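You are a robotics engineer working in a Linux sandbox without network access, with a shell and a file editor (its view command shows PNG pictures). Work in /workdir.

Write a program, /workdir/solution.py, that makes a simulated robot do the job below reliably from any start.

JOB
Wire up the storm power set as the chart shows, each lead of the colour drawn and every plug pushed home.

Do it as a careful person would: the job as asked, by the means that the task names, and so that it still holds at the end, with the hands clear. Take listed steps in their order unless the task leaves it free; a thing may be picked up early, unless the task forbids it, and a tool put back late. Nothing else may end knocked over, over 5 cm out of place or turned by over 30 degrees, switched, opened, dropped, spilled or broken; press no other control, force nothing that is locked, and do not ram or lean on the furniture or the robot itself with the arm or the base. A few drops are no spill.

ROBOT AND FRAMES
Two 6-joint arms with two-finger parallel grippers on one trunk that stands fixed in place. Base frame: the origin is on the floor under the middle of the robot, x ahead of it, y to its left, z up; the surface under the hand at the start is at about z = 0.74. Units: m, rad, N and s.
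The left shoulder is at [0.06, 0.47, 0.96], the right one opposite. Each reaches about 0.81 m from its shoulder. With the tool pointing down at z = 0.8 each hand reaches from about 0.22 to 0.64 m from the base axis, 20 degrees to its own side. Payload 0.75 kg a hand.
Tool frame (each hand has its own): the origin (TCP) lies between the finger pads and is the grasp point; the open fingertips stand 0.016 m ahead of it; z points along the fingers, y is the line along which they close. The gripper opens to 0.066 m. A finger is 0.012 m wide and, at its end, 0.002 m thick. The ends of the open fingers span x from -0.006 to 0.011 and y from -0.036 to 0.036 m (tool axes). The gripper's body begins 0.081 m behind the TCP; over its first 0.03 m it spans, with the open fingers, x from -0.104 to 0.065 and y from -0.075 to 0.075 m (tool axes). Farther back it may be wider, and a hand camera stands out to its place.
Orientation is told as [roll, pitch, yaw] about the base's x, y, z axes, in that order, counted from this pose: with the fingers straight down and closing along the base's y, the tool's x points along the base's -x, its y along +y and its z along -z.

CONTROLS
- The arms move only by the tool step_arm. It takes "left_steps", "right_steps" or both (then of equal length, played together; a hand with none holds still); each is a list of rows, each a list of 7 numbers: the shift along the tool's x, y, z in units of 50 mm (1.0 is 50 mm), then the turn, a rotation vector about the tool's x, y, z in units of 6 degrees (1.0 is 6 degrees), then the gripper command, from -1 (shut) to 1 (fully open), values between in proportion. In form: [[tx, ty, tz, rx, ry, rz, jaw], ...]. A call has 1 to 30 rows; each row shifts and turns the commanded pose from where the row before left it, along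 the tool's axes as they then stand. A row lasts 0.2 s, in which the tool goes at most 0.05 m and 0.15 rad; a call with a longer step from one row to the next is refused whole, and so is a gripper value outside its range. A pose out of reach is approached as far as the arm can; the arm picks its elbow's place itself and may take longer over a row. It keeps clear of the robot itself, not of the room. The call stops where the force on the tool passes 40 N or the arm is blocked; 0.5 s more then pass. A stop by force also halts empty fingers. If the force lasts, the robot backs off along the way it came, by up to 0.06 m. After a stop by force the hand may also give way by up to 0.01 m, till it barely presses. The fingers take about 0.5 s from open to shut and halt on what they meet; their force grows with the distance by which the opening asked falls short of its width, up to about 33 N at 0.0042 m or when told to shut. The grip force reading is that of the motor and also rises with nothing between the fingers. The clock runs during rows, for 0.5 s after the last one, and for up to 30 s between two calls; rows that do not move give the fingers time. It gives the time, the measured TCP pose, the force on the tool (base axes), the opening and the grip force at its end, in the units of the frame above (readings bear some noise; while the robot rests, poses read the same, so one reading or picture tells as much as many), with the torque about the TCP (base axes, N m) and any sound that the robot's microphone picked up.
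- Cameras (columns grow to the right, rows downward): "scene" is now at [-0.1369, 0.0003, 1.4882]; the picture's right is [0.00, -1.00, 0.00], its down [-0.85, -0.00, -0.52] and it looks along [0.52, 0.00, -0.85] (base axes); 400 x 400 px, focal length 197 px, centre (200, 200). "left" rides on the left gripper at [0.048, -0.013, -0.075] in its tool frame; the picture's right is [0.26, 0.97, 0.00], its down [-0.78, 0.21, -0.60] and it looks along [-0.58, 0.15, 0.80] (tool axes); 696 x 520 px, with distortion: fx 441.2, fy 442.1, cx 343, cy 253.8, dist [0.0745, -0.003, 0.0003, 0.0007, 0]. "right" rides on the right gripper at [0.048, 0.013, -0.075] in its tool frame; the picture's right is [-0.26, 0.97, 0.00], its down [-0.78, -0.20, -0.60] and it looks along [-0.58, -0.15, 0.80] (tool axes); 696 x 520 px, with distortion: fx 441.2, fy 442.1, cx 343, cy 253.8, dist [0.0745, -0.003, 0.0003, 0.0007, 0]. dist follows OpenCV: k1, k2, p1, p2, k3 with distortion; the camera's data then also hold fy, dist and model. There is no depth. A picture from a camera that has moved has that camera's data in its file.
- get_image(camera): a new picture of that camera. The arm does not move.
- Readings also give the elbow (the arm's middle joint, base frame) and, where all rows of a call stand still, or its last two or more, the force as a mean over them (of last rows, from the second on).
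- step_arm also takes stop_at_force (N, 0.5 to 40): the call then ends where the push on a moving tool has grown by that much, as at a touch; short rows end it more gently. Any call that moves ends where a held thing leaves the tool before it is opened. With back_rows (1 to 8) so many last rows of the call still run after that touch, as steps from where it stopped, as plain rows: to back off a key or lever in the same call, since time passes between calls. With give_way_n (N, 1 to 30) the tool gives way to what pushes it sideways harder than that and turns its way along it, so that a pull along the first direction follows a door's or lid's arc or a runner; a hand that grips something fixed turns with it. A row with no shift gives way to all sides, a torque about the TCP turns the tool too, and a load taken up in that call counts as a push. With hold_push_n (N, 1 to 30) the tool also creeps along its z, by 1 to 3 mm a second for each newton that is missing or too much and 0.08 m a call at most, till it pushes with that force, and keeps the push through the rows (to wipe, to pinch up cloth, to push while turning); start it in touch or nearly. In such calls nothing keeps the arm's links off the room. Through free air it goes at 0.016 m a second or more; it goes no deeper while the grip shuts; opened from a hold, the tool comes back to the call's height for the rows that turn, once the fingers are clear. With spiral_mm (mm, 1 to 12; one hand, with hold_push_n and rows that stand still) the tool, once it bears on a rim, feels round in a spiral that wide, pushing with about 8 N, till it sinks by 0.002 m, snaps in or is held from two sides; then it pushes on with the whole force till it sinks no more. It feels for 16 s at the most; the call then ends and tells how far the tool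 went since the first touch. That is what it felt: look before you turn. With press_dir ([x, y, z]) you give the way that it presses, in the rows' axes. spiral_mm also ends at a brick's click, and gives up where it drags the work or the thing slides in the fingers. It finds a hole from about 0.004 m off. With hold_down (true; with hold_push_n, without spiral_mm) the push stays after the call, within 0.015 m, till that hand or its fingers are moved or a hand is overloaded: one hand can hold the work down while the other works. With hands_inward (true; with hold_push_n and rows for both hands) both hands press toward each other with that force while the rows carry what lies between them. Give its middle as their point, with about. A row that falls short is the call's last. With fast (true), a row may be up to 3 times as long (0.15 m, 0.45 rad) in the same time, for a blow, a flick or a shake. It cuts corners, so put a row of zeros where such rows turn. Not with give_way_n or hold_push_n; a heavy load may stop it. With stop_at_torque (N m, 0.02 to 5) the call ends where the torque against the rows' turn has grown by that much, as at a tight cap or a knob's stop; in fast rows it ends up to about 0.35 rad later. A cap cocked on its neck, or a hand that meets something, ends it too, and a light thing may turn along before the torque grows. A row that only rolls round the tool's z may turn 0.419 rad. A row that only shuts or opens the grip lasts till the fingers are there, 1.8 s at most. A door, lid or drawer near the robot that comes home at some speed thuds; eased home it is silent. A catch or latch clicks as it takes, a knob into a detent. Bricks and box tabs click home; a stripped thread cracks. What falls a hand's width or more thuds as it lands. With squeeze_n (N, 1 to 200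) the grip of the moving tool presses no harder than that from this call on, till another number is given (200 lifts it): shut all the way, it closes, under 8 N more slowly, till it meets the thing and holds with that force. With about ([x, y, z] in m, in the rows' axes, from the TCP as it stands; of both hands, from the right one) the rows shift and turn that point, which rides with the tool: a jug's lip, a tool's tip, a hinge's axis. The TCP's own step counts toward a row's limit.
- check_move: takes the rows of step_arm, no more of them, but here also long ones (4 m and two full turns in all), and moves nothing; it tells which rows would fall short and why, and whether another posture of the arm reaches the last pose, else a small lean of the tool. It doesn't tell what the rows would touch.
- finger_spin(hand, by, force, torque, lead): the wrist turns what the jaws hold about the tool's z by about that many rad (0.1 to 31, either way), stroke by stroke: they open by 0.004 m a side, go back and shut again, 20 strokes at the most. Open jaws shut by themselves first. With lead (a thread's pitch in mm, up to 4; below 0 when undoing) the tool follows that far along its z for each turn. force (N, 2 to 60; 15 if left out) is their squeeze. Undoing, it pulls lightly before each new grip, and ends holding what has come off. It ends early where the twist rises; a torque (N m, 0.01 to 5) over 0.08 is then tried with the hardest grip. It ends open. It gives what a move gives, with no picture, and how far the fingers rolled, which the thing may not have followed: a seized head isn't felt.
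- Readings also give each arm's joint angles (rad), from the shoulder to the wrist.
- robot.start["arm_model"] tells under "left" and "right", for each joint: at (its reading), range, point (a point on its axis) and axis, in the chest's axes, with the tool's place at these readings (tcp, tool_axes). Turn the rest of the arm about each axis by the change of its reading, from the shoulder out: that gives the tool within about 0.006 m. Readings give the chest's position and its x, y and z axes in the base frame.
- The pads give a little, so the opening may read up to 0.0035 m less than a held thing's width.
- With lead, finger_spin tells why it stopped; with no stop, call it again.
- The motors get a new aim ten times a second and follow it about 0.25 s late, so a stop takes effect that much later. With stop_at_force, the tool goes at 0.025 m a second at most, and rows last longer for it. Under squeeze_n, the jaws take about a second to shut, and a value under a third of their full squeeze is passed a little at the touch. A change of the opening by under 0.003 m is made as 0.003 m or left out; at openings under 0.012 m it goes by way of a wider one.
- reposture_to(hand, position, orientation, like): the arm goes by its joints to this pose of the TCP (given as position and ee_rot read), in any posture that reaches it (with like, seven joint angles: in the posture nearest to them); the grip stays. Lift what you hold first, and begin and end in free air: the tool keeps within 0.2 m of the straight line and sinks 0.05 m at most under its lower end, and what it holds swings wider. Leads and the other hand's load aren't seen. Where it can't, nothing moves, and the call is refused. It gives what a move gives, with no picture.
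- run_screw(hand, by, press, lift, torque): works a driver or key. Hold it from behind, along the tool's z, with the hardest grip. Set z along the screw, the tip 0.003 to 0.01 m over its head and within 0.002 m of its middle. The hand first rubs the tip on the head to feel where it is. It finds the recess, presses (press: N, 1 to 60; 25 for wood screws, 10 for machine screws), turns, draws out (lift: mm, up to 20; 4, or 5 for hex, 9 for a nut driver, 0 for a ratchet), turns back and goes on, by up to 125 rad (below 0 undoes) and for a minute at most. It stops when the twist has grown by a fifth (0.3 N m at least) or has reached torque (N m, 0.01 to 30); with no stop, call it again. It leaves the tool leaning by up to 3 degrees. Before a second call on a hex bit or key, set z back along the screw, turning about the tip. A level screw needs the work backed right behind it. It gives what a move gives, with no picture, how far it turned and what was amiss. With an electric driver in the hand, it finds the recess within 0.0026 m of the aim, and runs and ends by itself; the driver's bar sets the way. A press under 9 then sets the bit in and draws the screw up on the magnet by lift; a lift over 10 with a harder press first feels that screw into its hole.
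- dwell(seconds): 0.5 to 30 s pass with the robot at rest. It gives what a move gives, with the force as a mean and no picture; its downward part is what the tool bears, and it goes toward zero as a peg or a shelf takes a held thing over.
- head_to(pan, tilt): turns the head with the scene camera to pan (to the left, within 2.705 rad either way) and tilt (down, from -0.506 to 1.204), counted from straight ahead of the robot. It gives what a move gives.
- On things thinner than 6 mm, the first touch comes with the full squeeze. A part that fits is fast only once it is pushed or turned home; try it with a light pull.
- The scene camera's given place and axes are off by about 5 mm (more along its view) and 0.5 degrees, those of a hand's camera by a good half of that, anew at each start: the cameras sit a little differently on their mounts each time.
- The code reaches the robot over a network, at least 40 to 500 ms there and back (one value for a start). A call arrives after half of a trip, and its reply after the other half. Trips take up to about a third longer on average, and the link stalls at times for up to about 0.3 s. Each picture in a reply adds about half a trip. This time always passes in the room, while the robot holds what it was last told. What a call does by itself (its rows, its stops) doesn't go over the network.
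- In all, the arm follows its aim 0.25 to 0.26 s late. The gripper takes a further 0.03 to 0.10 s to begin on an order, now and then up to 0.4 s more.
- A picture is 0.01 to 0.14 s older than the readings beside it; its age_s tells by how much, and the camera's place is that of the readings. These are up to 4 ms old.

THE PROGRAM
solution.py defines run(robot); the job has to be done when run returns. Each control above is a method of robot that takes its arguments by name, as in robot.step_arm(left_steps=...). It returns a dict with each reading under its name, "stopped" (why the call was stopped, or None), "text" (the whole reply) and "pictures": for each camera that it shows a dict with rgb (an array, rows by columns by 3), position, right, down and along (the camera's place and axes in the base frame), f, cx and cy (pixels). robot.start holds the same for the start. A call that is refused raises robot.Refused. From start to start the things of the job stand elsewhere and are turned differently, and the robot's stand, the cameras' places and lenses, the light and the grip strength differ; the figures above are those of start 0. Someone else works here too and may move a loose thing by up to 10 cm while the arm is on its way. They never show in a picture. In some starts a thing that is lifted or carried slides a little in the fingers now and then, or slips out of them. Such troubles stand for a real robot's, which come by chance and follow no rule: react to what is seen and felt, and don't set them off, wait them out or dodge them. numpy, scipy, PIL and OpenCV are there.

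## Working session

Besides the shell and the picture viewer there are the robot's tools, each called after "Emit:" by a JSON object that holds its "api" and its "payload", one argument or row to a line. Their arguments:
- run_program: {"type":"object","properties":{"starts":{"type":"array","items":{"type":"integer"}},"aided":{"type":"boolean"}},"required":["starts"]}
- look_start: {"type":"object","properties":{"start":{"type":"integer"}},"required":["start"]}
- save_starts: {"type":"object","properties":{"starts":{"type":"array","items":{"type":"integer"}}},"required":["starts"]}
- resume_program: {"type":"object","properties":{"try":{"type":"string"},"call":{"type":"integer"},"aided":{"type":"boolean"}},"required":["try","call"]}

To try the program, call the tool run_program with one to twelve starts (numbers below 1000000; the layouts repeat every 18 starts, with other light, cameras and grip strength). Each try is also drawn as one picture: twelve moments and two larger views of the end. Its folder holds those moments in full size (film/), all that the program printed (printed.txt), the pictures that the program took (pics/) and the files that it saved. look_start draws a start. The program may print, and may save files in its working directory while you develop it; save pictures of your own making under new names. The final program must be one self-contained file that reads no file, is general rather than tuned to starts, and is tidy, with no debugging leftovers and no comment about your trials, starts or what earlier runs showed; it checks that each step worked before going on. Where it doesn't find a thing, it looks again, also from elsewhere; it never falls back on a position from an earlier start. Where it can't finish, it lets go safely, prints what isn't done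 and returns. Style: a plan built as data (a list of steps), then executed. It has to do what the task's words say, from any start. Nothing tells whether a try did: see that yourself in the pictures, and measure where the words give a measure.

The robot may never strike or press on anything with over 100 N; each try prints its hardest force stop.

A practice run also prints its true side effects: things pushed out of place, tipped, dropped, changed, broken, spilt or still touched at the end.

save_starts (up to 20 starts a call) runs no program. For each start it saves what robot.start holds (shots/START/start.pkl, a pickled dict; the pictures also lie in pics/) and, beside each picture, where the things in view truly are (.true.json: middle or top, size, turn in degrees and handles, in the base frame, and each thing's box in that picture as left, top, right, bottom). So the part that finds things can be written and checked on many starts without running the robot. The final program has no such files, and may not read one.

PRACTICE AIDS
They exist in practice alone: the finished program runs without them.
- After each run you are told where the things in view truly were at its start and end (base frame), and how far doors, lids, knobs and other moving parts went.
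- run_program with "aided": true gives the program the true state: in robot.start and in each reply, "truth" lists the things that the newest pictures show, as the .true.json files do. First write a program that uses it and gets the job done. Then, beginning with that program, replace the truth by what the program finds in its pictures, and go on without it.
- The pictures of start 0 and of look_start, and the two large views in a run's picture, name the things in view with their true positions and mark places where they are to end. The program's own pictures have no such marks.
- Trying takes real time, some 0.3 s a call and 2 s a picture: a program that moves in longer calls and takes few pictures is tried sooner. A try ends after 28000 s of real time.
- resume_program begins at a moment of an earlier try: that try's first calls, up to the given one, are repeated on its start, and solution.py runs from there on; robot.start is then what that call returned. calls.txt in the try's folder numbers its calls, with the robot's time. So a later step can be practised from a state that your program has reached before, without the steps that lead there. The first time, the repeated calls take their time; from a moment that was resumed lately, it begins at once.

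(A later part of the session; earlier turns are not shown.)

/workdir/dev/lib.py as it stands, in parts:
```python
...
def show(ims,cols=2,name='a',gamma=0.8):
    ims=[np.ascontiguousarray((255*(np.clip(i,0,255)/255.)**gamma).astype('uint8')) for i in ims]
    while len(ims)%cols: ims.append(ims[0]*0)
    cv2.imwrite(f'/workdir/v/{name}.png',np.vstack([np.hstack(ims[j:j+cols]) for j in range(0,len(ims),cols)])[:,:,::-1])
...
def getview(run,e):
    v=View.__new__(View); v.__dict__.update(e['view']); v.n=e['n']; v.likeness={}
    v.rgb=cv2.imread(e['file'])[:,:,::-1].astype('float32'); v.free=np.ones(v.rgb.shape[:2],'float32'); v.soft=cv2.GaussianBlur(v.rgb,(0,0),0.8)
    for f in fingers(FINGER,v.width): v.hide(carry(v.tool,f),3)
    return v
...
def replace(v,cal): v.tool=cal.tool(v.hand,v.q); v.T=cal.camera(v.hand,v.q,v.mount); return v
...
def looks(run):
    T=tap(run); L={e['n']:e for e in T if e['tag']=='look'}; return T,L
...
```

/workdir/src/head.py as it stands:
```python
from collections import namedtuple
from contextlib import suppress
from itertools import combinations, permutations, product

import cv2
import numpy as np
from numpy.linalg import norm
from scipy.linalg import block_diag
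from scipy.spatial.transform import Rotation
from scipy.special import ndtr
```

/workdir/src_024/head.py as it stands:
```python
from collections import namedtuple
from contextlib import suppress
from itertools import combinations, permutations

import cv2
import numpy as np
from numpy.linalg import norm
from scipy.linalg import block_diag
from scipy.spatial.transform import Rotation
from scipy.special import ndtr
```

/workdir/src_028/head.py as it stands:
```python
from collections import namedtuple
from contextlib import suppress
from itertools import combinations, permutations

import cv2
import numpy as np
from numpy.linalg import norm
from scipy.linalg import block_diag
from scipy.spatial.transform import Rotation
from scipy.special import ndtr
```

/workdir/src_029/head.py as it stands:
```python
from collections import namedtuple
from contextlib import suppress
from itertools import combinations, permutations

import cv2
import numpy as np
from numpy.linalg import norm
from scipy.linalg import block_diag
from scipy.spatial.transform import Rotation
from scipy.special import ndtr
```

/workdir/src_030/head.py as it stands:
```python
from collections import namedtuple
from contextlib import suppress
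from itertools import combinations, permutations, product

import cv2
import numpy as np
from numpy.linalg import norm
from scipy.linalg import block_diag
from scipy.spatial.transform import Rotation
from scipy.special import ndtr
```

```bash
cd /workdir; cat src/f_cell.py; cat src/b_set.py
```

```text
# ---------------------------------------------------------------- the work place

def skin(box):
    """Points over the surface of a box."""
    spans = [np.linspace(a, b, int((b - a) / 0.014) + 2) for a, b in np.reshape(box, (3, 2))]
    points = grid(*spans).reshape(-1, 3)
    return points[np.any((points == box[0::2]) | (points == box[1::2]), axis=1)]


HAND_SKIN = np.vstack([skin(np.array(box)) for box in HAND_BOXES])
FINGER_SKIN = np.linspace(FINGER[:4], FINGER[4:] * [1.25, 1, 1], 7).reshape(-1, 3)
PLUG_SKIN = skin(np.array([-0.038, 0.016, -0.007, 0.007, -0.007, 0.007]))


def plug_box(name):
    """Box round the plug in a socket, as in DEVICES."""
    return [-0.04, 0, SOCKETS[name].y - 0.008, SOCKETS[name].y + 0.008, HALF_HEIGHT]


def fingers(points, width):
    return [(points + [0, width / 2, 0]) * [1, side, 1] for side in (-1, 1)]


class Cell:
    """The two arms before the row of devices: looking, keeping clear and getting about."""

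    def __init__(self, robot):
        self.robot = robot
        self.hands = {name: Hand(robot, name) for name in ("left", "right")}
        self.cal, self.greys, self.plugged = None, {}, set()

    def tool(self, hand):
        return self.cal.tool(hand.name, hand.q)

    def in_row(self, point):
        return carry(inverse(self.cal.row()), point)

    def joints(self, hand, T):
        """Joint readings for the tool pose T, if it lies well within the arm's range and off the robot's stand."""
        q = self.cal.joints(hand.name, T)
        if q is None or hand.chain.margin(q) < 0.08 or q[4] < 0.12 or not 0.3 < q[2] < 2.5:
            return None
        read = hand.chain.forward(q)
        height = read[2, 3] - TABLE_Z
        stand = 0.244 + 0.081 * read[0, 2] + 0.017 * abs(read[0, 1]) - 0.14 * height - max(height - 0.08, 0)
        return q if read[0, 3] > stand else None

    def clearance(self, T, width, but=None, held=None):
        """Least distance of the gripper from the devices and the plugs in them (but for one), and of
        its body from the table. The fingers and a held plug, whose place is better known, are allowed more."""
        boxes = np.vstack([DEVICES] + [plug_box(name) for name in self.plugged - {but}])
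        load = [] if held is None else [carry(held.T, PLUG_SKIN)]
        points = carry(inverse(self.cal.row()) @ T, np.vstack([HAND_SKIN] + fingers(FINGER_SKIN, width) + load))
        x, y, z = points.T[:, :, None]
        out = [np.maximum(boxes[:, 0] - x, x - boxes[:, 1]), np.maximum(boxes[:, 2] - y, y - boxes[:, 3]), z - boxes[:, 4]]
        apart = (norm(np.maximum(out, 0), axis=0) + np.minimum(np.max(out, 0), 0)).min(1)
        body = len(HAND_SKIN)
        return min(apart[:body].min(), apart[body:].min() + 0.005, z[:body].min() + SOCKET_HEIGHT)

    def line(self, hand, goal, q=None):
        """Joint path along which the tool goes straight to the goal."""
        q = hand.q if q is None else q
        start, path = self.cal.tool(hand.name, q), []
        way = gap(goal, start)
        for part in np.linspace(0, 1, int(max(norm(way[:3]) / 0.025, norm(way[3:]) / 0.1)) + 2)[1:]:
            q = self.joints(hand, blend(start, goal, part))
            path += [] if q is None else [q]
        if q is None:
            raise Trouble(f"out of the {hand.name} arm's reach")
        return path

    def travel(self, hand, goal):
        """Take the tool to a pose in free air, by a way that keeps clear of the devices and over the leads."""
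        end = self.joints(hand, goal)
        if end is None:
            raise Trouble(f"out of the {hand.name} arm's reach")
        start, width = self.tool(hand), max(hand.width, hand.opening)
        room = min(0.032, *(self.clearance(T, width, held=hand.held) for T in (start, goal))) - 0.002
        floor = min(start[2, 3], goal[2, 3], self.cal.table() + 0.09) - 0.006
        back, best = -self.cal.row()[:3, 0], None
        for away, up in ((0, 0), (0.03, 0.02), (0.06, 0.03), (0, 0.07), (0.1, 0.05), (0.06, 0.12), (0.14, 0.12)):
            for ends in ([start], [goal], [start, goal]) if up else ([],):
                stops = [self.joints(hand, shifted(T, away * back + [0, 0, up])) for T in ends]
                path = [q for q in stops if q is not None] + [end]
                poses = [self.cal.tool(hand.name, q) for a, b in zip([hand.q] + path, path)
                         for q in np.linspace(a, b, int(np.abs(b - a).max() / 0.12) + 4)]
                spare = min(min(self.clearance(T, width, held=hand.held) - room, T[2, 3] - floor) for T in poses)
                if spare >= 0:
                    return hand.follow(path)
                if best is None or spare > best[0]:
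                    best = spare, path
        if best[0] + max(room, 0.004) < 0:
            raise Trouble(f"no clear way for the {hand.name} arm")
        hand.follow(best[1])

    @staticmethod
    def rest_pose(hand):
        return tool_pose([0.27, 0.53 * hand.side, 0.99], yaw=0.2 * hand.side)

    def park(self, hand):
        if norm(self.tool(hand)[:3, 3] - self.rest_pose(hand)[:3, 3]) > 0.04:
            self.travel(hand, self.rest_pose(hand))
        if hand.adrift:
            hand.anchor(hand.chain.solve(self.rest_pose(hand)))

    def shift(self, hand, goal, learn=0.5, pace=0.6):
        """Take the tool straight to a pose nearby, gently."""
        hand.follow(self.line(hand, goal), pace, learn)

    def use(self, name):
        """The named hand, with the other one out of its way."""
        self.park(self.hands["right" if name == "left" else "left"])
        return self.hands[name]

    def look(self, hand):
        """A picture from the hand's camera, placed by the calibration, with the fingers masked."""
        view = View(self.robot.get_image(camera=hand.name)["pictures"][hand.name])
        view.hand, view.q, view.width = hand.name, hand.q, hand.width
        view.mount = inverse(hand.chain.forward(hand.q)) @ view.read
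        self.place(view)
        for finger in fingers(FINGER, hand.width):
            view.hide(carry(view.tool, finger), 3)
        self.mark_table(view)
        note("look", view=view, x=self.cal.x.copy(), row=self.cal.first_row)  #D
        return view

    def place(self, view):
        view.tool = self.cal.tool(view.hand, view.q)
        view.T = self.cal.camera(view.hand, view.q, view.mount)

    def table_grid(self, centre=None, reach=0.0, step=0.001):
        """Places before the devices at a lying plug's height: all of them, or those round a centre."""
        (x0, x1), (y0, y1) = TABLE_SPAN
        if centre is not None:
            x, y, _ = self.in_row(centre)
            x0, x1, y0, y1 = x - reach, x + reach, y - reach, y + reach
        places = grid(np.arange(x0, x1, step), np.arange(y0, y1, step), [HALF_HEIGHT - SOCKET_HEIGHT])
        return carry(self.cal.row(), places[:, :, 0])

    def mark_table(self, view):
        """Note which pixels the devices leave free, and the table's colour among them."""
        view.table = np.ones_like(view.free)
        for x0, x1, y0, y1, top in DEVICES:
            corners = grid([x0, x1], [y0, y1], [-SOCKET_HEIGHT, top]).reshape(-1, 3)
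            view.table *= 1 - view.hull(carry(self.cal.row(), corners))
        for name in self.plugged:
            view.table *= 1 - view.hull(carry(self.cal.socket(name), PLUG_SKIN))
        pixels = view.project(self.table_grid(step=0.004)[25:-15])
        values = sample(view.rgb, pixels)[sample(view.free * view.table, pixels) > 0.99]
        if len(values) > 200:
            self.greys[view.hand] = np.percentile(values, 55, axis=0).clip(20).astype(np.float32)
        view.grey = self.greys.get(view.hand, np.full(3, 140, np.float32))

    def sight_sockets(self, view, names, reach, depths=(0,)):
        """Measure those of the named sockets that the view shows, and calibrate on them. They are
        sought within reach of their expected places, and so much farther along the line of sight."""
        found = {}
        for name in names:
            guess = self.cal.socket(name)
            ray = guess[:3, 3] - view.T[:3, 3]
            if norm(ray) > 0.36 or not view.sees(carry(guess, grid([0], [-reach, 0, reach], [0]))).any():
                continue
            spots = [spot_socket(view, SOCKETS[name], shifted(guess, depth * ray / norm(ray)), reach) for depth in depths]
            guess, score = max(spots, key=lambda spot: spot[1])
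            if score > 0.7 and view.sees(carry(guess, grid([0], [-0.01, 0.01], [-0.01, 0.01]))).all():
                fit = fit_socket(view, SOCKETS[name], guess, [0.02] * 3 + [0.1] * 2)
                if fit and fit[2] > 0.9:
                    found[name] = fit[:2]
        if found:
            self.cal.add(view, found)
            self.place(view)
        note("sockets", found=found, x=self.cal.x.copy())  #D
        return found

    def facing(self, hand, point, distance, dip, yaw=0.0, roll=0.0):
        """Tool pose from which the camera sees the point between the fingers, looking down by dip."""
        ray = np.array([-0.64, 0, 0.77])
        R = tool_pose([0, 0, 0], np.pi / 2 - dip - np.arcsin(0.64), yaw + heading(self.cal.row()), roll)[:3, :3]
        return pose(point - R @ (distance * ray + [0.048, 0, -0.075]), R)

    def find_devices(self):
        """Park both arms and find the row in the scene picture."""
        for hand in self.hands.values():
            if self.cal is not None:
                self.park(hand)
            rest = hand.chain.solve(self.rest_pose(hand))
            hand.anchor(rest)
            if hand.adrift:
                hand.follow([rest])
        for pan, tilt in ((0, 0.95), (0, 0.75), (0.3, 0.9), (-0.3, 0.9)):
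            self.robot.head_to(pan=pan, tilt=tilt)
            row = find_row(View(self.robot.get_image(camera="scene")["pictures"]["scene"]))
            if row is not None:
                self.cal = Calibration({name: hand.chain for name, hand in self.hands.items()}, row)
                return
        raise Trouble("the charge controller is not in sight")

    def viewpoint(self, hand, y, distance, dip, yaw=0.0, roll=0.0, room=0.025):
        """A reachable pose like the one wished for, to look at the place y on the socket line."""
        point = carry(self.cal.row(), [0, y, 0])
        ahead = point - hand.chain.points[1]
        wish, easy = np.array([distance, dip, yaw, roll]), [distance + 0.04, 0.5, np.arctan2(ahead[1], ahead[0]), 0]
        for part in (0, 0.35, 0.7, 1):
            goal = self.facing(hand, point, *(wish + part * (easy - wish)))
            if self.joints(hand, goal) is not None and self.clearance(goal, hand.FULL) > room:
                return goal
        return None

    def calibrate(self, name):
        """Look at the sockets from several sides, beginning with those that have no twin."""
        hand, known = self.use(name), False
        for y, distance, dip, yaw, roll in ((0.02, 0.26, 0.6, -0.3, 0), (0.215, 0.22, 0.55, 0.3, 0),
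                                            (0.385, 0.19, 0.7, 0, 0.25), (0.06, 0.2, 0.65, -0.8, 0),
                                            (0.02, 0.19, 0.5, -0.1, -0.3)):
            side = hand.side
            goal = self.viewpoint(hand, y * side, distance, dip, yaw * side, roll * side, 0.025 if known else 0.06)
            if goal is not None:
                self.travel(hand, goal)
                view = self.look(hand)
                known = known or bool(self.sight_sockets(view, ["lamp", "LAMP", "FAN", "fan"], 0.06, np.arange(-3, 4) * 0.02))
                if known:
                    self.sight_sockets(view, SOCKETS, 0.025)
        if not known:
            raise Trouble(f"the {name} camera doesn't find the sockets")


# ---------------------------------------------------------------- the power set

# Row axes: origin amid the controller's sockets, x into the devices, y to the left, z up.
Socket = namedtuple("Socket", "device y colour kind")
SOCKETS = {
    "solar +": Socket("solar", 0.405, "red", "banana"),
    "solar -": Socket("solar", 0.365, "black", "banana"),
    "lamp": Socket("lamp", 0.215, "white", "barrel"),
    "SUN+": Socket("controller", 0.10, "red", "banana"),
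    "SUN-": Socket("controller", 0.06, "black", "banana"),
    "LAMP": Socket("controller", 0.02, "white", "usb"),
    "FAN": Socket("controller", -0.02, "green", "barrel"),
    "BAT+": Socket("controller", -0.06, "red", "banana"),
    "BAT-": Socket("controller", -0.10, "black", "banana"),
    "fan": Socket("fan", -0.215, "green", "barrel"),
    "battery +": Socket("battery", -0.365, "red", "banana"),
    "battery -": Socket("battery", -0.405, "black", "banana"),
}
# Of two leads of one colour, one belongs to the left side (1) and one to the right (-1).
Lead = namedtuple("Lead", "colour ends side")
LEADS = [Lead("red", ("SUN+", "solar +"), 1), Lead("black", ("SUN-", "solar -"), 1),
         Lead("white", ("LAMP", "lamp"), 0), Lead("green", ("FAN", "fan"), 0),
         Lead("red", ("BAT+", "battery +"), -1), Lead("black", ("BAT-", "battery -"), -1)]
LEAD_OF = {name: lead for lead in LEADS for name in lead.ends}
LEAD_SPAN = 0.38
SOCKET_HEIGHT = 0.04
TABLE_Z = 0.74
TABLE_SPAN = (-0.33, 0.06), (-0.62, 0.62)
PAINT = {"red": (200, 40, 35), "black": (35, 35, 35), "white": (215, 215, 210), "green": (55, 150, 65),
         "solar": (160, 162, 158), "lamp": (195, 150, 20), "controller": (40, 65, 115),
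         "fan": (205, 200, 195), "battery": (45, 45, 48), "hole": (15, 15, 15)}

# Plug axes: origin amid the body's front face, x along the pin, z up.
Kind = namedtuple("Kind", "half_width pin_length pin_half_width pin_half_height")
KINDS = {"banana": Kind(0.0065, 0.016, 0.002, 0.002), "barrel": Kind(0.0065, 0.010, 0.00275, 0.00275),
         "usb": Kind(0.008, 0.009, 0.006, 0.00225)}
BODY_LENGTH, HALF_HEIGHT = 0.028, 0.0065
BODY_MIDDLE = np.array([-BODY_LENGTH / 2, 0, 0])

# One finger (tool axes, y counted from its pad).
FINGER = np.array([[-0.007, 0, 0.017], [0.007, 0, 0.017], [-0.007, 0.003, 0.017], [0.007, 0.003, 0.017],
                   [-0.022, 0.005, -0.06], [0.027, 0.005, -0.06], [-0.022, 0.03, -0.06], [0.027, 0.03, -0.06]])

# Boxes round the devices: x from, to, y from, to, top (row axes).
DEVICES = np.array([
    [0, 0.045, 0.333, 0.437, 0.034], [0.085, 0.25, 0.28, 0.49, 0.19],
    [0, 0.07, 0.173, 0.257, 0.033], [0.002, 0.07, 0.195, 0.235, 0.13], [0.012, 0.06, 0.181, 0.249, 0.13],
    [0, 0.06, -0.124, 0.124, 0.039], [0.1, 0.35, -0.35, 0.35, 0.36],
    [0, 0.07, -0.257, -0.173, 0.033], [0.016, 0.06, -0.277, -0.153, 0.145], [0.016, 0.06, -0.26, -0.17, 0.17],
    [-0.001, 0.065, -0.462, -0.309, 0.064]])

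# Boxes round the gripper's rail, wrist, cameras and camera arm: from, to along the tool's x, y, z.
HAND_BOXES = [
    [-0.03, 0.03, -0.075, 0.075, -0.105, -0.078], [-0.035, 0.035, -0.035, 0.035, -0.23, -0.105],
    [0.03, 0.065, -0.03, 0.03, -0.1, -0.072], [-0.104, -0.06, -0.025, 0.025, -0.14, -0.099],
    [-0.115, -0.104, -0.025, 0.025, -0.143, -0.12], [-0.06, -0.035, -0.025, 0.025, -0.135, -0.105]]
```

```bash
cd /workdir/dev; cat > t83.py <<'E'
# white lead: crossed or not, and the story of the LAMP step
import sys,glob,re,subprocess
for run in sys.argv[1:]:
    sm=subprocess.run(['python3','/workdir/dev/sm.py',run],capture_output=True,text=True).stdout
    for blk in sm.split('== ')[1:]:
        st=blk.split()[0]
        L=open(f'/workdir/runs/{run}_start{st}/log.txt').read().split('\n')
        i=[k for k,l in enumerate(L) if '##### connect' in l and 'white' in l]
        if not i: continue
        ch=[l for l in L[i[0]:] if 'choose' in l][0]
        P=re.findall(r"'(usb|barrel)', array\(\[ *(-?\d+)\., *(-?\d+)\.\]",ch)
        d={k:(int(x),int(y)) for k,x,y in P}
        cr='?' if len(d)<2 else 'X' if d['usb'][0]>d['barrel'][0] else '-'
        order=''.join({'SUN-':'k','SUN+':'r','LAMP':'W','FAN':'G','BAT+':'R','BAT-':'K'}.get(l.split('@')[0].strip(),'') for l in blk.split('\n')[1:])
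        print(run,st,'L%d'%(int(st)%18),cr,order,d.get('usb'),[l.strip()[:130] for l in blk.split('\n') if 'LAMP@' in l][0])
E
python3 t83.py 026 028 029 030 033 | sort -k4,4 -k3,3V
```

```text
030 126 L0 - krWRGKG (-127, -150) LAMP@323 lay [LAMP] [lamp]
033 144 L0 - krWRGKG (-127, -150) LAMP@338 lay [LAMP] UNSOUND238 lay nogrip260 [lamp]
029 109 L1 - krWRKGW (-92, 27) LAMP@393 miss196 miss205 miss214 [LAMP] POP243 miss260 miss276 [lamp]
030 127 L1 - krWRKG (-92, 27) LAMP@334 STOP189 [lamp] s1 lay miss274 [LAMP]
029 110 L2 - krWRKG (-84, -13) LAMP@325 miss176 [LAMP] [lamp]
033 146 L2 - krWRKG (-86, -14) LAMP@316 [LAMP] [lamp]
029 111 L3 - krWRGK (-93, -105) LAMP@383 [LAMP] lay [lamp]
033 147 L3 - krWRGK (-93, -104) LAMP@314 [LAMP] lay [lamp]
029 112 L4 - krWRGKR (-131, -78) LAMP@324 [LAMP] lay miss230 miss240 [lamp]
030 130 L4 - krWRGK (-131, -78) LAMP@311 [LAMP] lay [lamp]
033 148 L4 - krWRGK (-130, -79) LAMP@375 [LAMP] lay SHIFTED249 lay miss281 [lamp]
029 113 L5 - RKGWkr (-98, 54) LAMP@411 [LAMP] [lamp]
033 149 L5 - RKGWkrWWWW (-99, 54) LAMP@417 [LAMP] HEMMED256 TUG265 POP275 s1 HEMMED281 TUG288 s1 nogrip320 HEMMED322 TUG331 s1 lay restless378 gone380 nogrip398 s1 
029 114 L6 - krWRKG (-113, -97) LAMP@363 [LAMP] miss235 slip237 s1 [lamp]
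033 150 L6 - krWRKG (-113, -97) LAMP@324 [LAMP] [lamp]
029 115 L7 - krWRGK (-95, -68) LAMP@371 miss183 [LAMP] miss226 [lamp]
033 151 L7 - krWRGK (-89, -66) LAMP@324 [LAMP] [lamp]
029 116 L8 - kWRGrK (-107, -35) LAMP@237 [LAMP] [lamp]
030 134 L8 - kWRGrK (-107, -35) LAMP@200 [LAMP] [lamp]
033 152 L8 - kWRGrKGK (-107, -35) LAMP@241 [LAMP] [lamp]
029 117 L9 - krWRK (-70, -118) LAMP@370 miss228 miss245 miss262 miss279 miss288 miss296 miss304 miss312 NOGO313 lay lay miss367 [lamp] gone386 s2 lay nogrip420 s
029 118 L10 - krRGWK (-158, 7) LAMP@493 nogrip300 lay lay [lamp] [LAMP]
033 154 L10 - krRGWK (-159, 7) LAMP@549 [lamp] [LAMP]
029 119 L11 - krWRGK (-84, -100) LAMP@336 [LAMP] [lamp]
030 137 L11 - krWRGK (-87, -98) LAMP@378 [LAMP] [lamp]
030 120 L12 - krWRKG (-111, -123) LAMP@319 [LAMP] lay nogrip224 [lamp]
033 156 L12 - krWRKG (-111, -122) LAMP@320 [LAMP] lay SHIFTED231 lay miss277 miss298 NOGO299 lay gone311 s1 gone315 s6 HEMMED331 TUG337 s1 nogrip365 [lamp]
030 121 L13 - krWRGK (-78, -124) LAMP@374 [LAMP] nogrip227 s1 [lamp]
033 157 L13 - krWRGK (-78, -123) LAMP@398 [LAMP] lay [lamp]
030 122 L14 - krWRGK (-102, -25) LAMP@291 [LAMP] lay lay [lamp]
030 123 L15 - krWRKG (-82, -92) LAMP@278 [LAMP] lay [lamp]
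030 124 L16 - krWRGK (-113, -4) LAMP@466 [LAMP] lay nogrip300 miss334 miss344 NOGO345 lay [lamp]
033 160 L16 - krWRGK (-113, -5) LAMP@400 [LAMP] [lamp]
030 125 L17 - krWRKG (-159, 1) LAMP@398 [LAMP] [lamp]
029 108 L0 ? krWRG (-126, -149) LAMP@364 lay miss216 miss234 miss252 miss270 miss288 miss305 miss322 miss340 NOGO341 lay gone352 miss380 miss390 miss399 miss408 m
030 135 L9 ? krWRKG (-87, -130) LAMP@351 lay [LAMP] lay [lamp]
```

```bash
cd /workdir; for r in 014 015 016 017 018 019 020 021 022 023 024 026 028; do python3 dev/sm.py $r 2>/dev/null | awk -v r=$r '/^==/{s=$2} /LAMP@/{print r,s,substr($0,1,170)}'; done; grep -n "usb" src_024/h_fetch.py src_028/h_fetch.py | cut -c1-220
```

```text
020 12   LAMP@85 lay gone55 s1 lay gone104 s1 gone112 s1 gone118 s1 gone136 s1 gone142 s1 gone154 s1 gone160 FAILED gave up160
020 16   LAMP@76 lay lay lay lay NOGRASP126 gone135 s1 lay lay lay NOGRASP183 lay lay lay NOGRASP233
024 0   LAMP@218 lay miss150 gone170 gone172 s
024 10   LAMP@560 gone394 s1 POP405 miss418 miss432 miss446 miss460 miss474 miss488 NOGO489 lay miss521
024 12   LAMP@832 gone520 s1 lay
024 16   LAMP@597 lay miss307 STOP322 THUD323 gone327 s2 lay
024 3   LAMP@246 lay
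024 8   LAMP@187 miss147 miss161 miss175 miss189 miss203 miss213 NOGO214 lay
src_024/h_fetch.py:106:        plugs.sort(key=lambda plug: (plug.kind != "usb", -self.in_row(middle(plug))[0]))
src_028/h_fetch.py:106:        plugs.sort(key=lambda plug: (plug.kind != "usb", -self.in_row(middle(plug))[0]))
```

```bash
cd /workdir; for a in "033 154" "029 118" "030 127"; do set -- $a; echo == $a; awk '/connect.*white/{p=1} p&&/connect/&&!/white/{p=0} p' runs/$1_start$2/log.txt | grep -e choose -e near -e 'lay down' -e ' in ' -e width -e TROUBLE| tr -s ' ' | cut -c1-150; done
```

```text
== 033 154
[276] choose [('0.87 0.0', 'usb', array([-159., 7.]), 'LAMP'), ('0.87 0.4', 'barrel', array([-110., 5.]), 'lamp')]
[278] near right [0.35 0. 0. ] barrel 0.85 moved 70 turn 0.04 [-92.93 -16.97 -33.64] -90.0
[281] near left [0.64 0. 0. ] barrel 0.87 moved 1 turn 0.02 [-94.08 -16.43 -33.43] -91.0
[289] width 11.8 ['barrel'] 26.4
[311] in lamp
[311] choose [('0.81 0.0', 'usb', array([-107., -42.]), 'LAMP')]
[314] near right [0.35 0. 0. ] usb 0.66 moved 24 turn 0.15 [-109.51 -18.51 -34.19] -66.0
[316] near right [0.35 0. 0. ] usb 0.92 moved 1 turn 0.01 [-109.42 -17.61 -33.82] -66.0
[323] width 14.9 ['usb'] 29.8
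[344] in LAMP
== 029 118
[289] choose [('0.87 0.0', 'usb', array([-158., 7.]), 'LAMP'), ('0.87 0.4', 'barrel', array([-109., 6.]), 'lamp')]
[291] near right [0.35 0. 0. ] usb 0.87 moved 45 turn 0.32 [-113.83 -2.14 -33.56] -74.0
[293] near right [0.35 0. 0. ] usb 0.90 moved 0 turn 0.00 [-113.52 -2.16 -33.66] -74.0
[299] width 5.4 [] 2.5
[300] TROUBLE the fingers didn't close on the white plug alone
[302] choose [('0.83 0.4', 'barrel', array([-98., 16.]), 'lamp')]
[305] near left [0.57 0. 0. ] barrel 0.88 moved 1 turn 0.05 [-98.69 17.03 -33.6 ] -89.0
[312] width 15.8 ['usb'] 25.4
[314] lay down [-190. -0. -33.5] -61.0 (0.57, 0, 0.0)
[324] near right [0.35 0. 0. ] barrel 0.88 moved 4 turn 0.15 [-186.23 -1.37 -34.2 ] -52.0
[330] width 11.9 ['barrel'] 27.1
[332] lay down [-190. 40. -33.5] -52.0 (0.35, 0, 0.0)
[342] near left [0.57 0. 0. ] barrel 0.94 moved 4 turn 0.08 [-188.74 43.52 -33.71] -47.0
[348] width 11.9 ['barrel'] 27.3
[367] in lamp
[367] choose [('0.88 0.0', 'usb', array([-188., -27.]), 'LAMP')]
[370] near right [0.35 0. 0. ] usb 0.90 moved 4 turn 0.84 [-189.84 -23.92 -34.06] -81.0
[372] near right [0.35 0. 0. ] usb 0.87 moved 0 turn 0.00 [-189.66 -24.18 -34.14] -81.0
[378] width 14.8 ['usb'] 30.2
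[398] in LAMP
== 030 127
[179] choose [('0.90 0.2', 'usb', array([-92., 27.]), 'LAMP'), ('0.91 2.0', 'barrel', array([-52., 7.]), 'lamp')]
[181] near left [0.35 0.1 0. ] usb 0.94 moved 5 turn 0.00 [-96.24 27.51 -33.83] -112.0
[188] width 14.7 ['usb'] 33.3
[189] TROUBLE the left arm stopped: stopped in row 6 (left hand): the held thing left the tool; the commanded pose is now the measured one
[193] choose [('0.94 2.0', 'barrel', array([-52., 10.]), 'lamp')]
[195] near left [0.35 0.1 0.3 ] barrel 0.92 moved 1 turn 0.00 [-51.69 9.35 -33.47] -112.0
[202] width 11.8 ['barrel'] 29.6
[222] in lamp
[224] choose [('0.89 0.0', 'usb', array([-122., 38.]), 'LAMP')]
[226] near left [0.35 0. 0. ] usb 0.94 moved 1 turn 0.00 [-123.21 38.05 -33.58] -107.0
[233] width 14.7 ['usb'] 33.2
[235] lay down [-110. 80. -33.5] -107.0 (0.35, 0, 0.0)
[244] near left [0.35 0. 0. ] usb 0.90 moved 4 turn 0.06 [-108.31 76.44 -32.67] -103.0
[251] width 14.9 ['usb'] 33.3
[291] in LAMP
```

```bash
cd /workdir/dev; cat > v6.py <<'E'
# the k-th inspect picture of the last review
from lib import *
ims=[]; k=float(os.environ.get('K',0.55)); i=int(os.environ.get('I',3))
for run in sys.argv[1:]:
    run=run.replace('s','_start'); T,L=looks(run); ns=[e['n'] for e in T if e['tag']=='inspect'][-6:]
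    if not ns: continue
    v=getview(run,L[ns[i]]); im=cv2.resize(v.rgb[::-1,::-1],None,fx=k,fy=k,interpolation=cv2.INTER_AREA); cv2.putText(im,run,(2,14),0,.5,(255,255,0)); ims.append(im)
show(ims,int(os.environ.get('C',4)))
E
rm -f ../v/a.png; I=3 python3 v6.py 033s154 029s118 030s127 033s146 033s147 033s150 033s151 033s157 033s160 030s125 030s122 030s123
```

```text
(no output)
```

View /workdir/v/a.png

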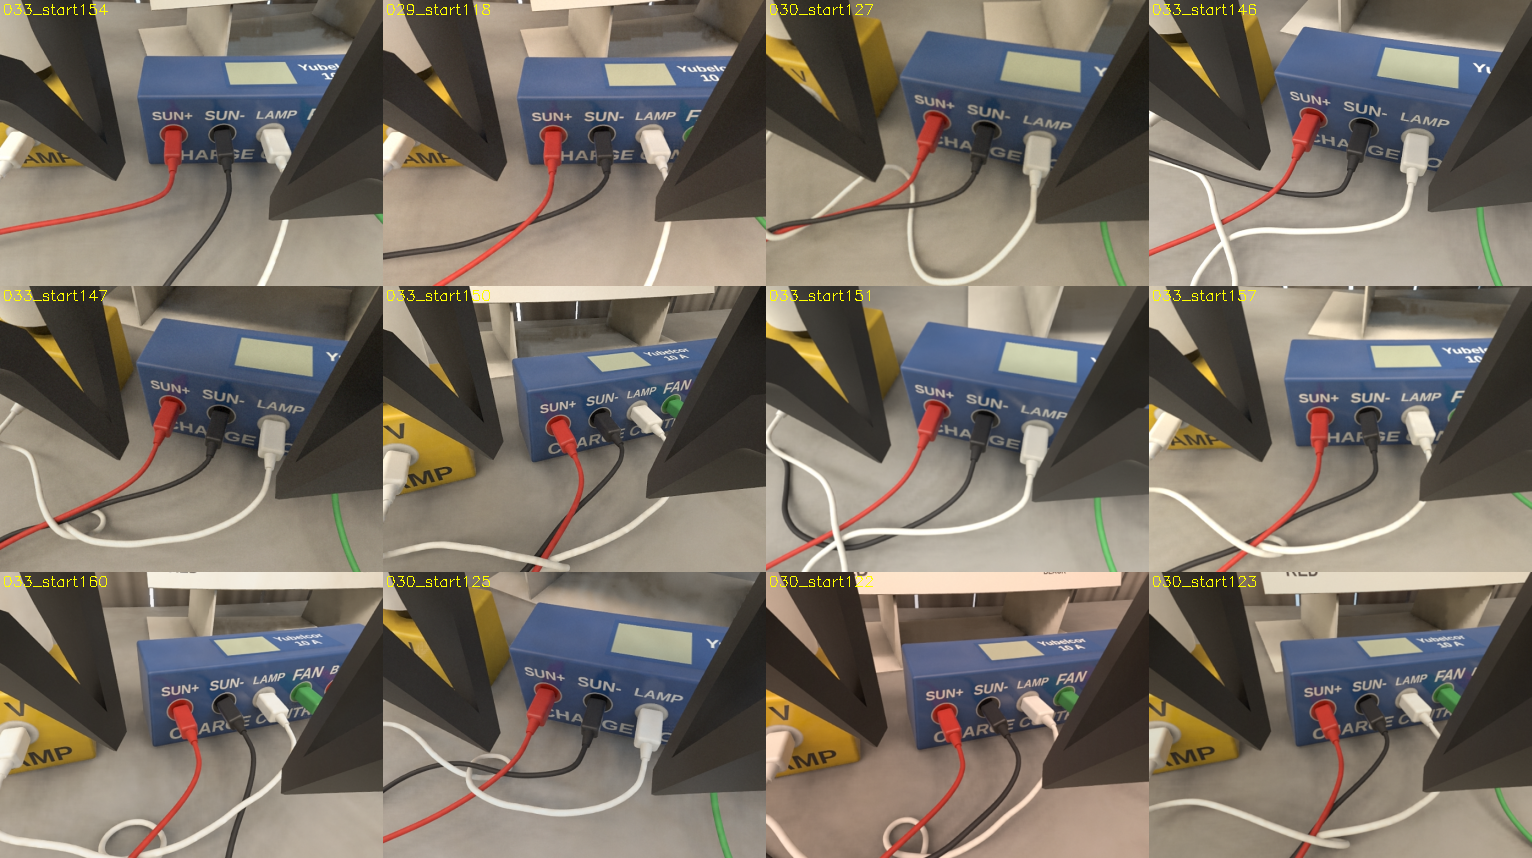

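```bash
cd /workdir; cat src/d_plug.py
```

```text
# ---------------------------------------------------------------- plugs

Plug = namedtuple("Plug", "colour kind T score")


def middle(plug):
    return carry(plug.T, BODY_MIDDLE)


def lying_at(point, yaw):
    return pose(point, turned(yaw=yaw)) @ pose(-BODY_MIDDLE)


def lying_flat(T):
    return lying_at(carry(T, BODY_MIDDLE), heading(T))


def ring(x, radius):
    a = np.linspace(0, 2 * np.pi, 20, endpoint=False)
    return np.c_[np.full(20, x), radius * np.cos(a), radius * np.sin(a)]


def plug_parts(colour, kind):
    """Corner points of four convex parts: body, strain relief, pin and the start of the lead.
    The shaded rim of a coloured plug doesn't show as its colour, so that looks a little smaller."""
    size, inset = KINDS[kind], {"white": 0.0, "black": 0.00025}.get(colour, 0.0002)
    bevel = 0.0027 - inset
    ball = np.vstack([ring(bevel * np.sin(a), bevel * np.cos(a)) for a in np.linspace(0, np.pi / 2, 4)])
    inner = np.sign(ball + 1e-9) * (np.array([BODY_LENGTH / 2, size.half_width, HALF_HEIGHT]) - bevel - inset)
    body = np.vstack([(ball + inner) * [end, 1, 1] for end in (-1, 1)]) + BODY_MIDDLE
    r, tip = size.pin_half_width - 0.0002, size.pin_length
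    if kind == "usb":
        pin = grid([0, tip - 0.0015], [-r, r], [-size.pin_half_height, size.pin_half_height]).reshape(-1, 3)
    else:
        pin = np.vstack([ring(0, r), ring(tip - 0.003, r), ring(tip, 0.0006)])
    return [body, np.vstack([ring(-BODY_LENGTH, 0.0042 - inset), ring(-BODY_LENGTH - 0.01, 0.0028 - inset)]), pin,
            np.vstack([ring(-BODY_LENGTH - 0.009, 0.0022), ring(-BODY_LENGTH - 0.022, 0.003)])]


PARTS = {(s.colour, s.kind): plug_parts(s.colour, s.kind) for s in SOCKETS.values()}


def likeness(view, colour):
    """Picture of how much each pixel is of this colour: about 0 on the table and 1 on a plug."""
    if colour not in view.likeness:
        r, g, b = cv2.split(view.rgb / view.grey)
        measure = {"red": lambda: (r - g) / 0.7, "green": lambda: (g - np.maximum(r, b)) / 0.35, "gold": lambda: (g - b) / 0.45,
                   "black": lambda: -np.log(0.05 + 0.95 * np.maximum(r, g)) / 0.7, "white": lambda: (np.minimum(r, g) - 1) / 0.3}
        view.likeness[colour] = measure[colour]()
    return view.likeness[colour]


def outline(view, T, parts):
    """Points on the plug's outline (plug axes), their outward normals in the picture and their parts."""
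    spacing = max(1.5, 0.0008 * view.f[0] / norm(T[:3, 3] - view.T[:3, 3]))
    rims = []
    for points in parts:
        pixels = view.project(carry(T, points))
        order = cv2.convexHull(pixels.astype(np.float32), returnPoints=False)[:, 0]
        along = np.roll(pixels[order], -1, 0) - pixels[order]
        length = np.maximum(norm(along, axis=1), 1e-9)
        rims.append((points[order], pixels[order], along[:, ::-1] * [1, -1] / length[:, None], length))
    found = []
    for part, (points, _, normals, length) in enumerate(rims[:3]):
        ends = np.cumsum(length)
        at = np.arange(spacing / 2, ends[-1], spacing)[:300]
        i = np.searchsorted(ends, at)
        points = points[i] + (np.roll(points, -1, 0) - points)[i] * (1 - (ends[i] - at) / length[i])[:, None]
        pixels, keep = view.project(carry(T, points)), np.ones(len(at), bool)
        for _, corners, outward, _ in rims[:part] + rims[part + 1:]:
            keep &= (pixels @ outward.T - np.sum(corners * outward, 1)).max(1) > 1
        found.append((points[keep], normals[i][keep], np.full(keep.sum(), part)))
    return [np.concatenate(column) for column in zip(*found)]


def colour_steps(view, plug, probes, part):
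    """How much the plug's own colours fall off outward along each line of probes."""
    metal = likeness(view, "gold" if plug.kind == "banana" else "black")
    across = np.where(part[:, None] == 2, sample(metal, probes), sample(likeness(view, plug.colour), probes))
    drop = across[:, :-6] - across[:, 6:]
    return drop if plug.kind == "banana" else np.where(part[:, None] == 2, abs(drop), drop)


def any_steps(view, plug, probes, part):
    """How much the picture changes along each line of probes: for a white plug in the hand's shadow."""
    across = np.log(sample(view.soft, probes) + 25)
    return np.tanh(norm(across[:, :-6] - across[:, 6:], axis=-1) / 0.6) * 0.8


def fit_plug(view, plug, spread, windows, steps=colour_steps):
    """Draw the plug's outline onto the edges in the picture. The spread says how far it may shift
    and turn, in its own axes; the score of the result is the share of outline that shows."""
    to_middle, spread = pose(BODY_MIDDLE), np.asarray(spread, float)

    def placed(x):
        return plug.T @ to_middle @ nudge(x) @ inverse(to_middle)

    x = np.zeros(6)
    scale = view.f[0] / norm(middle(plug) - view.T[:3, 3])
    for window in np.maximum(np.array(windows) * 0.001 * scale, 2.0):
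        points, normals, part = outline(view, placed(x), PARTS[plug[:2]])
        pixels = view.project(carry(placed(x), points))
        shown = np.minimum(sample(view.free, pixels + 2 * normals), sample(view.free, pixels - 2 * normals)) > 0.9
        if shown.sum() < 0.2 * len(shown) + 10:
            return plug._replace(score=0.0)
        hidden = np.bincount(part[~shown], minlength=3)
        points, normals, part, pixels = points[shown], normals[shown], part[shown], pixels[shown]
        offsets = np.arange(-2 * int(window) - 4, 2 * int(window) + 5) / 2
        drop, offsets = steps(view, plug, pixels[:, None] + normals[:, None] * offsets[:, None], part), offsets[3:-3]
        rows = np.arange(len(drop))
        best = (drop * np.exp(-0.5 * (offsets / window) ** 2))[:, 1:-1].argmax(1) + 1
        low, top, high = drop[rows, best - 1], drop[rows, best], drop[rows, best + 1]
        error = offsets[best] + (0.25 * (high - low) / np.maximum(2 * top - low - high, 1e-3)).clip(-0.5, 0.5)
        strength = ((top - 0.05) / 0.25).clip(0, 1)
        trust = strength * np.where((part == 2) & (plug.kind != "banana"), 0.3, 1)
        moved = view.project([carry(placed(x + step), points) for step in 1e-5 * np.eye(6)])
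        J = np.sum((moved - pixels) * normals, -1).T / 1e-5
        step = np.zeros(6)
        for _ in range(3):
            weight = trust / (1 + ((error - J @ step) / (0.5 * window)) ** 2) / max(1.0, 0.3 * window) ** 2
            step = np.linalg.solve((J.T * weight) @ J + np.diag(spread ** -2), (J.T * weight) @ error - x / spread ** 2)
        x = x + step
    agree = strength * np.exp(-0.5 * ((error - J @ step) / max(0.9, 0.0003 * scale)) ** 2)
    shares = (np.bincount(part, agree, 3) + 0.5 * hidden + 0.5) / (np.bincount(part, minlength=3) + hidden + 1)
    score = np.max(np.array([[0.5, 0.25, 0.25], [0.4, 0.1, 0.5]] if plug.kind == "banana" else [[0.6, 0.3, 0.1]]) @ shares)
    if steps is colour_steps:
        inside = view.project(carry(placed(x), grid(np.linspace(-0.034, -0.003, 12), [-0.002, 0.002], [0])))
        filled = np.percentile(sample(likeness(view, plug.colour), inside), 70)
        score *= np.clip(filled / (0.25 if plug.colour == "white" else 0.6), 0, 1)
    return plug._replace(T=placed(x), score=score)


def right_way_round(view, plug):
    """Above zero where the lead's colour goes on behind the body rather than before it."""
    ahead = np.arange(0.003, 0.017, 0.002)
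    paint, ends = likeness(view, plug.colour).clip(0, 1), []
    for places in (-BODY_LENGTH - ahead, ahead):
        points = carry(plug.T, grid(places, [-0.0012, 0.0012], [0]))
        shown = view.sees(points)
        ends.append(np.mean(np.where(shown, sample(paint, view.project(points)), 0.5)))
    return ends[0] - ends[1]


def blobs(image):
    """How much each place of a millimetre map stands out from all sides as a plug's body does."""
    def moved(layer, by):
        return cv2.warpAffine(layer, np.array([[1, 0, -by[1]], [0, 1, -by[0]]]), layer.shape[::-1])

    soft, scores = cv2.GaussianBlur(cv2.resize(image, None, fx=0.5, fy=0.5, interpolation=cv2.INTER_AREA), (0, 0), 1.3), []
    for yaw in np.arange(12) * np.pi / 12:
        along, across = turned(yaw=yaw)[:2, :2].T / 2
        inside = (soft + moved(soft, 8 * along) + moved(soft, -8 * along)) / 3
        around = [(moved(soft, a * along + b * across) + moved(soft, c * along + d * across)) / 2
                  for a, b, c, d in ((7, 15, -7, 15), (7, -15, -7, -15), (24, 6, 24, -6), (-24, 6, -24, -6))]
        scores.append(inside - 0.5 * np.max(around, 0) - 0.5 * np.mean(around, 0))
    return np.max(scores, 0)


LYING = np.array([0.006, 0.006, 0.002, 0.12, 0.08, 0.3])
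KINDS_OF = {colour: sorted({s.kind for s in SOCKETS.values() if s.colour == colour})
            for colour in ("red", "black", "green", "white")}


def ground(image):
    """The slow changes of a millimetre map."""
    coarse = cv2.medianBlur((image[::4, ::4] * 50 + 128).clip(0, 255).astype(np.uint8), 13)
    return cv2.resize((coarse.astype(np.float32) - 128) / 50, image.shape[::-1])


def top_view(view, colour, places):
    """Likeness to the colour at places on the table, less its slow changes. Only what has that colour
    at a plug's top and at its bottom counts, and thin gaps, as from a lead lying across, are bridged."""
    shown = sample(view.free * view.table, view.project(places)) > 0.9
    image, low, high = (np.where(shown, sample(likeness(view, colour), view.project(places + [0, 0, z])), 0)
                        .astype(np.float32) for z in (0, -0.004, 0.004))
    body = np.min([cv2.morphologyEx(layer, cv2.MORPH_CLOSE, disc(3)) for layer in (image, low, high)], 0)
    return np.where(shown, body - ground(image), 0).clip(0, 1).astype(np.float32)


def rough_fits(view, colour, point):
    """Poses of a lying plug near the point whose outlines suit the picture: the best few that differ."""
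    span, kind, options = np.arange(-0.009, 0.0091, 0.0015), KINDS_OF[colour][0], []
    places = point + grid(span, span, [0]).reshape(-1, 3)
    shifts, gauge = view.project(places) - view.project(point), 0.001 * view.f[0] / norm(point - view.T[:3, 3])
    for yaw in np.arange(40) * np.pi / 20:
        T = lying_at(point, yaw)
        points, normals, part = (column[::2] for column in outline(view, T, PARTS[colour, kind]))
        probes = view.project(carry(T, points)) + shifts[:, None] + np.array([-gauge, gauge])[:, None, None, None] * normals
        inside, outside = np.where(part == 2, sample(likeness(view, "gold" if kind == "banana" else "black"), probes),
                                   sample(likeness(view, colour), probes))
        drop = np.where((part == 2) & (kind != "banana"), abs(inside - outside), inside - outside)
        weights = np.where(part == 2, 2.5 if kind == "banana" else 0.7, 1)
        scores = np.average(drop.clip(-0.1, 0.4) * sample(view.free, probes).min(0), 1, weights)
        options += [(scores[k], places[k], yaw) for k in np.argsort(-scores)[:30]]
    chosen = []
    for score, place, yaw in sorted(options, key=lambda option: -option[0]):
        if len(chosen) < 3 and score > 0.06 and all(norm(place - p) > 0.009 or abs(wrap(yaw - y)) > 1 for p, y in chosen):
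            chosen.append((place, yaw))
    return [Plug(colour, kind, lying_at(place, yaw), 0) for place, yaw in chosen]


def find_plugs(view, colour, places, expected=()):
    """The plugs of a colour that lie within a millimetre grid of places at the height of their axes."""
    best, places = blobs(top_view(view, colour, places)), places[::2, ::2]
    plugs, seeds = [], [np.r_[middle(plug)[:2], places[0, 0, 2]] for plug in expected if view.sees(middle(plug))]
    while len(seeds) < 8 and best.max() > 0.25:
        i, j = np.unravel_index(best.argmax(), best.shape)
        best[max(i - 5, 0):i + 6, max(j - 5, 0):j + 6] = 0
        seeds.append(places[i, j])

    def is_new(point):
        return all(norm(point - middle(plug)) > 0.012 or plug.score < 0.78 for plug in plugs)

    for seed in filter(is_new, seeds):
        for guess in rough_fits(view, colour, seed):
            if is_new(middle(guess)):
                plugs.append(settle(view, guess))
    return distinct(plugs)


def distinct(plugs):
    """The plausible fits, and of those that overlap the best."""
    plugs = sorted((plug for plug in plugs if plug.score > 0.55), key=lambda plug: -plug.score)
    return [plug for k, plug in enumerate(plugs) if all(norm(middle(plug) - middle(p)) > 0.012 for p in plugs[:k])]


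def settle(view, plug):
    """The best fit of any kind of this colour near the plug's pose. If a close search gives a poor fit,
    the plug may lie askew, and the search is widened."""
    fits = []
    for spread, windows in ((0.5, (1.5, 1.2, 1, 0.7, 0.4)), (1, (3, 2, 1.2, 0.7, 0.4))):
        if not fits or 0.3 < max(fit.score for fit in fits) < 0.8:
            fits += [fit_plug(view, plug._replace(kind=kind), spread * LYING, windows) for kind in KINDS_OF[plug.colour]]
    best = max(fits, key=lambda fit: fit.score)
    return best._replace(score=best.score * (1 + 0.5 * min(right_way_round(view, best), 0)))


AROUND = 0.001 * grid(np.arange(-60, 80), np.arange(-40, 41), [2])[:, :, 0]


def clutter(view, plug):
    """For the places AROUND a lying plug's middle: 1 where a lead or another plug shows, a little where unseen."""
    pixels = view.project(carry(lying_flat(plug.T), AROUND + BODY_MIDDLE))
    parts = [sample(cv2.dilate(view.hull(carry(plug.T, part)), disc(2)), pixels) > 0 for part in PARTS[plug[:2]]]
    shown, own, taken = sample(view.free, pixels) > 0.9, np.any(parts, 0), []
    shadow = 0.35 * cv2.dilate(own.astype(np.uint8), disc(5))
    for colour in KINDS_OF:
        image = np.where(shown, sample(likeness(view, colour), pixels), 0)
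        there = image - ground(np.where(own, 0, image)) > 0.55 + shadow * (colour == "black")
        there &= ~(own if colour == plug.colour else parts[2] & ~parts[0])
        taken.append(cv2.morphologyEx(there.astype(np.uint8), cv2.MORPH_OPEN, disc(1)))
    return np.where(shown, np.max(taken, 0), 0.1)


def crowding(taken, plug, along, beside):
    """Square millimetres of clutter within a finger's reach of a place along the plug, and so far beside it."""
    x, y = AROUND[..., 0] - along, AROUND[..., 1]
    return taken[(-0.0085 < x) & (x < 0.0105) & (abs(y) < KINDS[plug.kind].half_width + beside)].sum()


def stretches(view, colour, places):
    """Straight pieces of lead of this colour with nothing beside them, within a millimetre grid of
    places. Each is given as the pose that a plug would have there, both ways round."""
    pixels = view.project(places - [0, 0, 0.004])
    shown = sample(view.free * view.table, pixels) > 0.9
    layers = {name: np.where(shown, sample(likeness(view, name), pixels), 0) for name in KINDS_OF}
    layers = {name: (layer - ground(layer)).clip(0, 0.7) / 0.7 for name, layer in layers.items()}
    taken = (~shown | (np.max(list(layers.values()), 0) > 0.7)).astype(np.float32)
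    own = layers[colour] - (colour == "black") * np.maximum(layers["red"], layers["green"])
    own, span, scores = cv2.GaussianBlur(own, (0, 0), 0.8), np.arange(-18, 19), []
    for yaw in np.arange(16) * np.pi / 16:
        along, across = abs(grid(span, span) @ turned(yaw=yaw)[:2, :2]).transpose(2, 0, 1)
        core, sides = (along < 12) & (across < 1.2), (along < 10) & (6 < across) & (across < 14)
        scores.append(cv2.filter2D(own, -1, core / core.sum()) - 4 * cv2.filter2D(taken, -1, sides / sides.sum()))
    best, yaws, found = np.max(scores, 0), np.argmax(scores, 0) * np.pi / 16, []
    while best.max() > 0.7 and len(found) < 80:
        i, j = np.unravel_index(best.argmax(), best.shape)
        best[max(i - 9, 0):i + 10, max(j - 9, 0):j + 10] = 0
        found += [lying_at(places[i, j], yaws[i, j] + turn) for turn in (0, np.pi)]
    return found


def bare_share(view, plug):
    """Share of the plug's top that shows its colour, in light or shade."""
    top = carry(plug.T, grid(np.linspace(-0.026, -0.003, 12), [-0.003, 0, 0.003], [HALF_HEIGHT]))
    r, g, b = np.moveaxis(sample(view.soft, view.project(top)) / view.grey + 0.05, -1, 0)
    most, least = np.max([r, g, b], 0), np.min([r, g, b], 0)
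    return np.mean({"red": (r > 1.15 * g) & (b > 0.7 * g), "green": g > 1.04 * np.maximum(r, b),
                    "black": (least > 0.6 * most) & (most < 1), "white": (least > 0.7 * most) & (most > 0.4)}[plug.colour])
```

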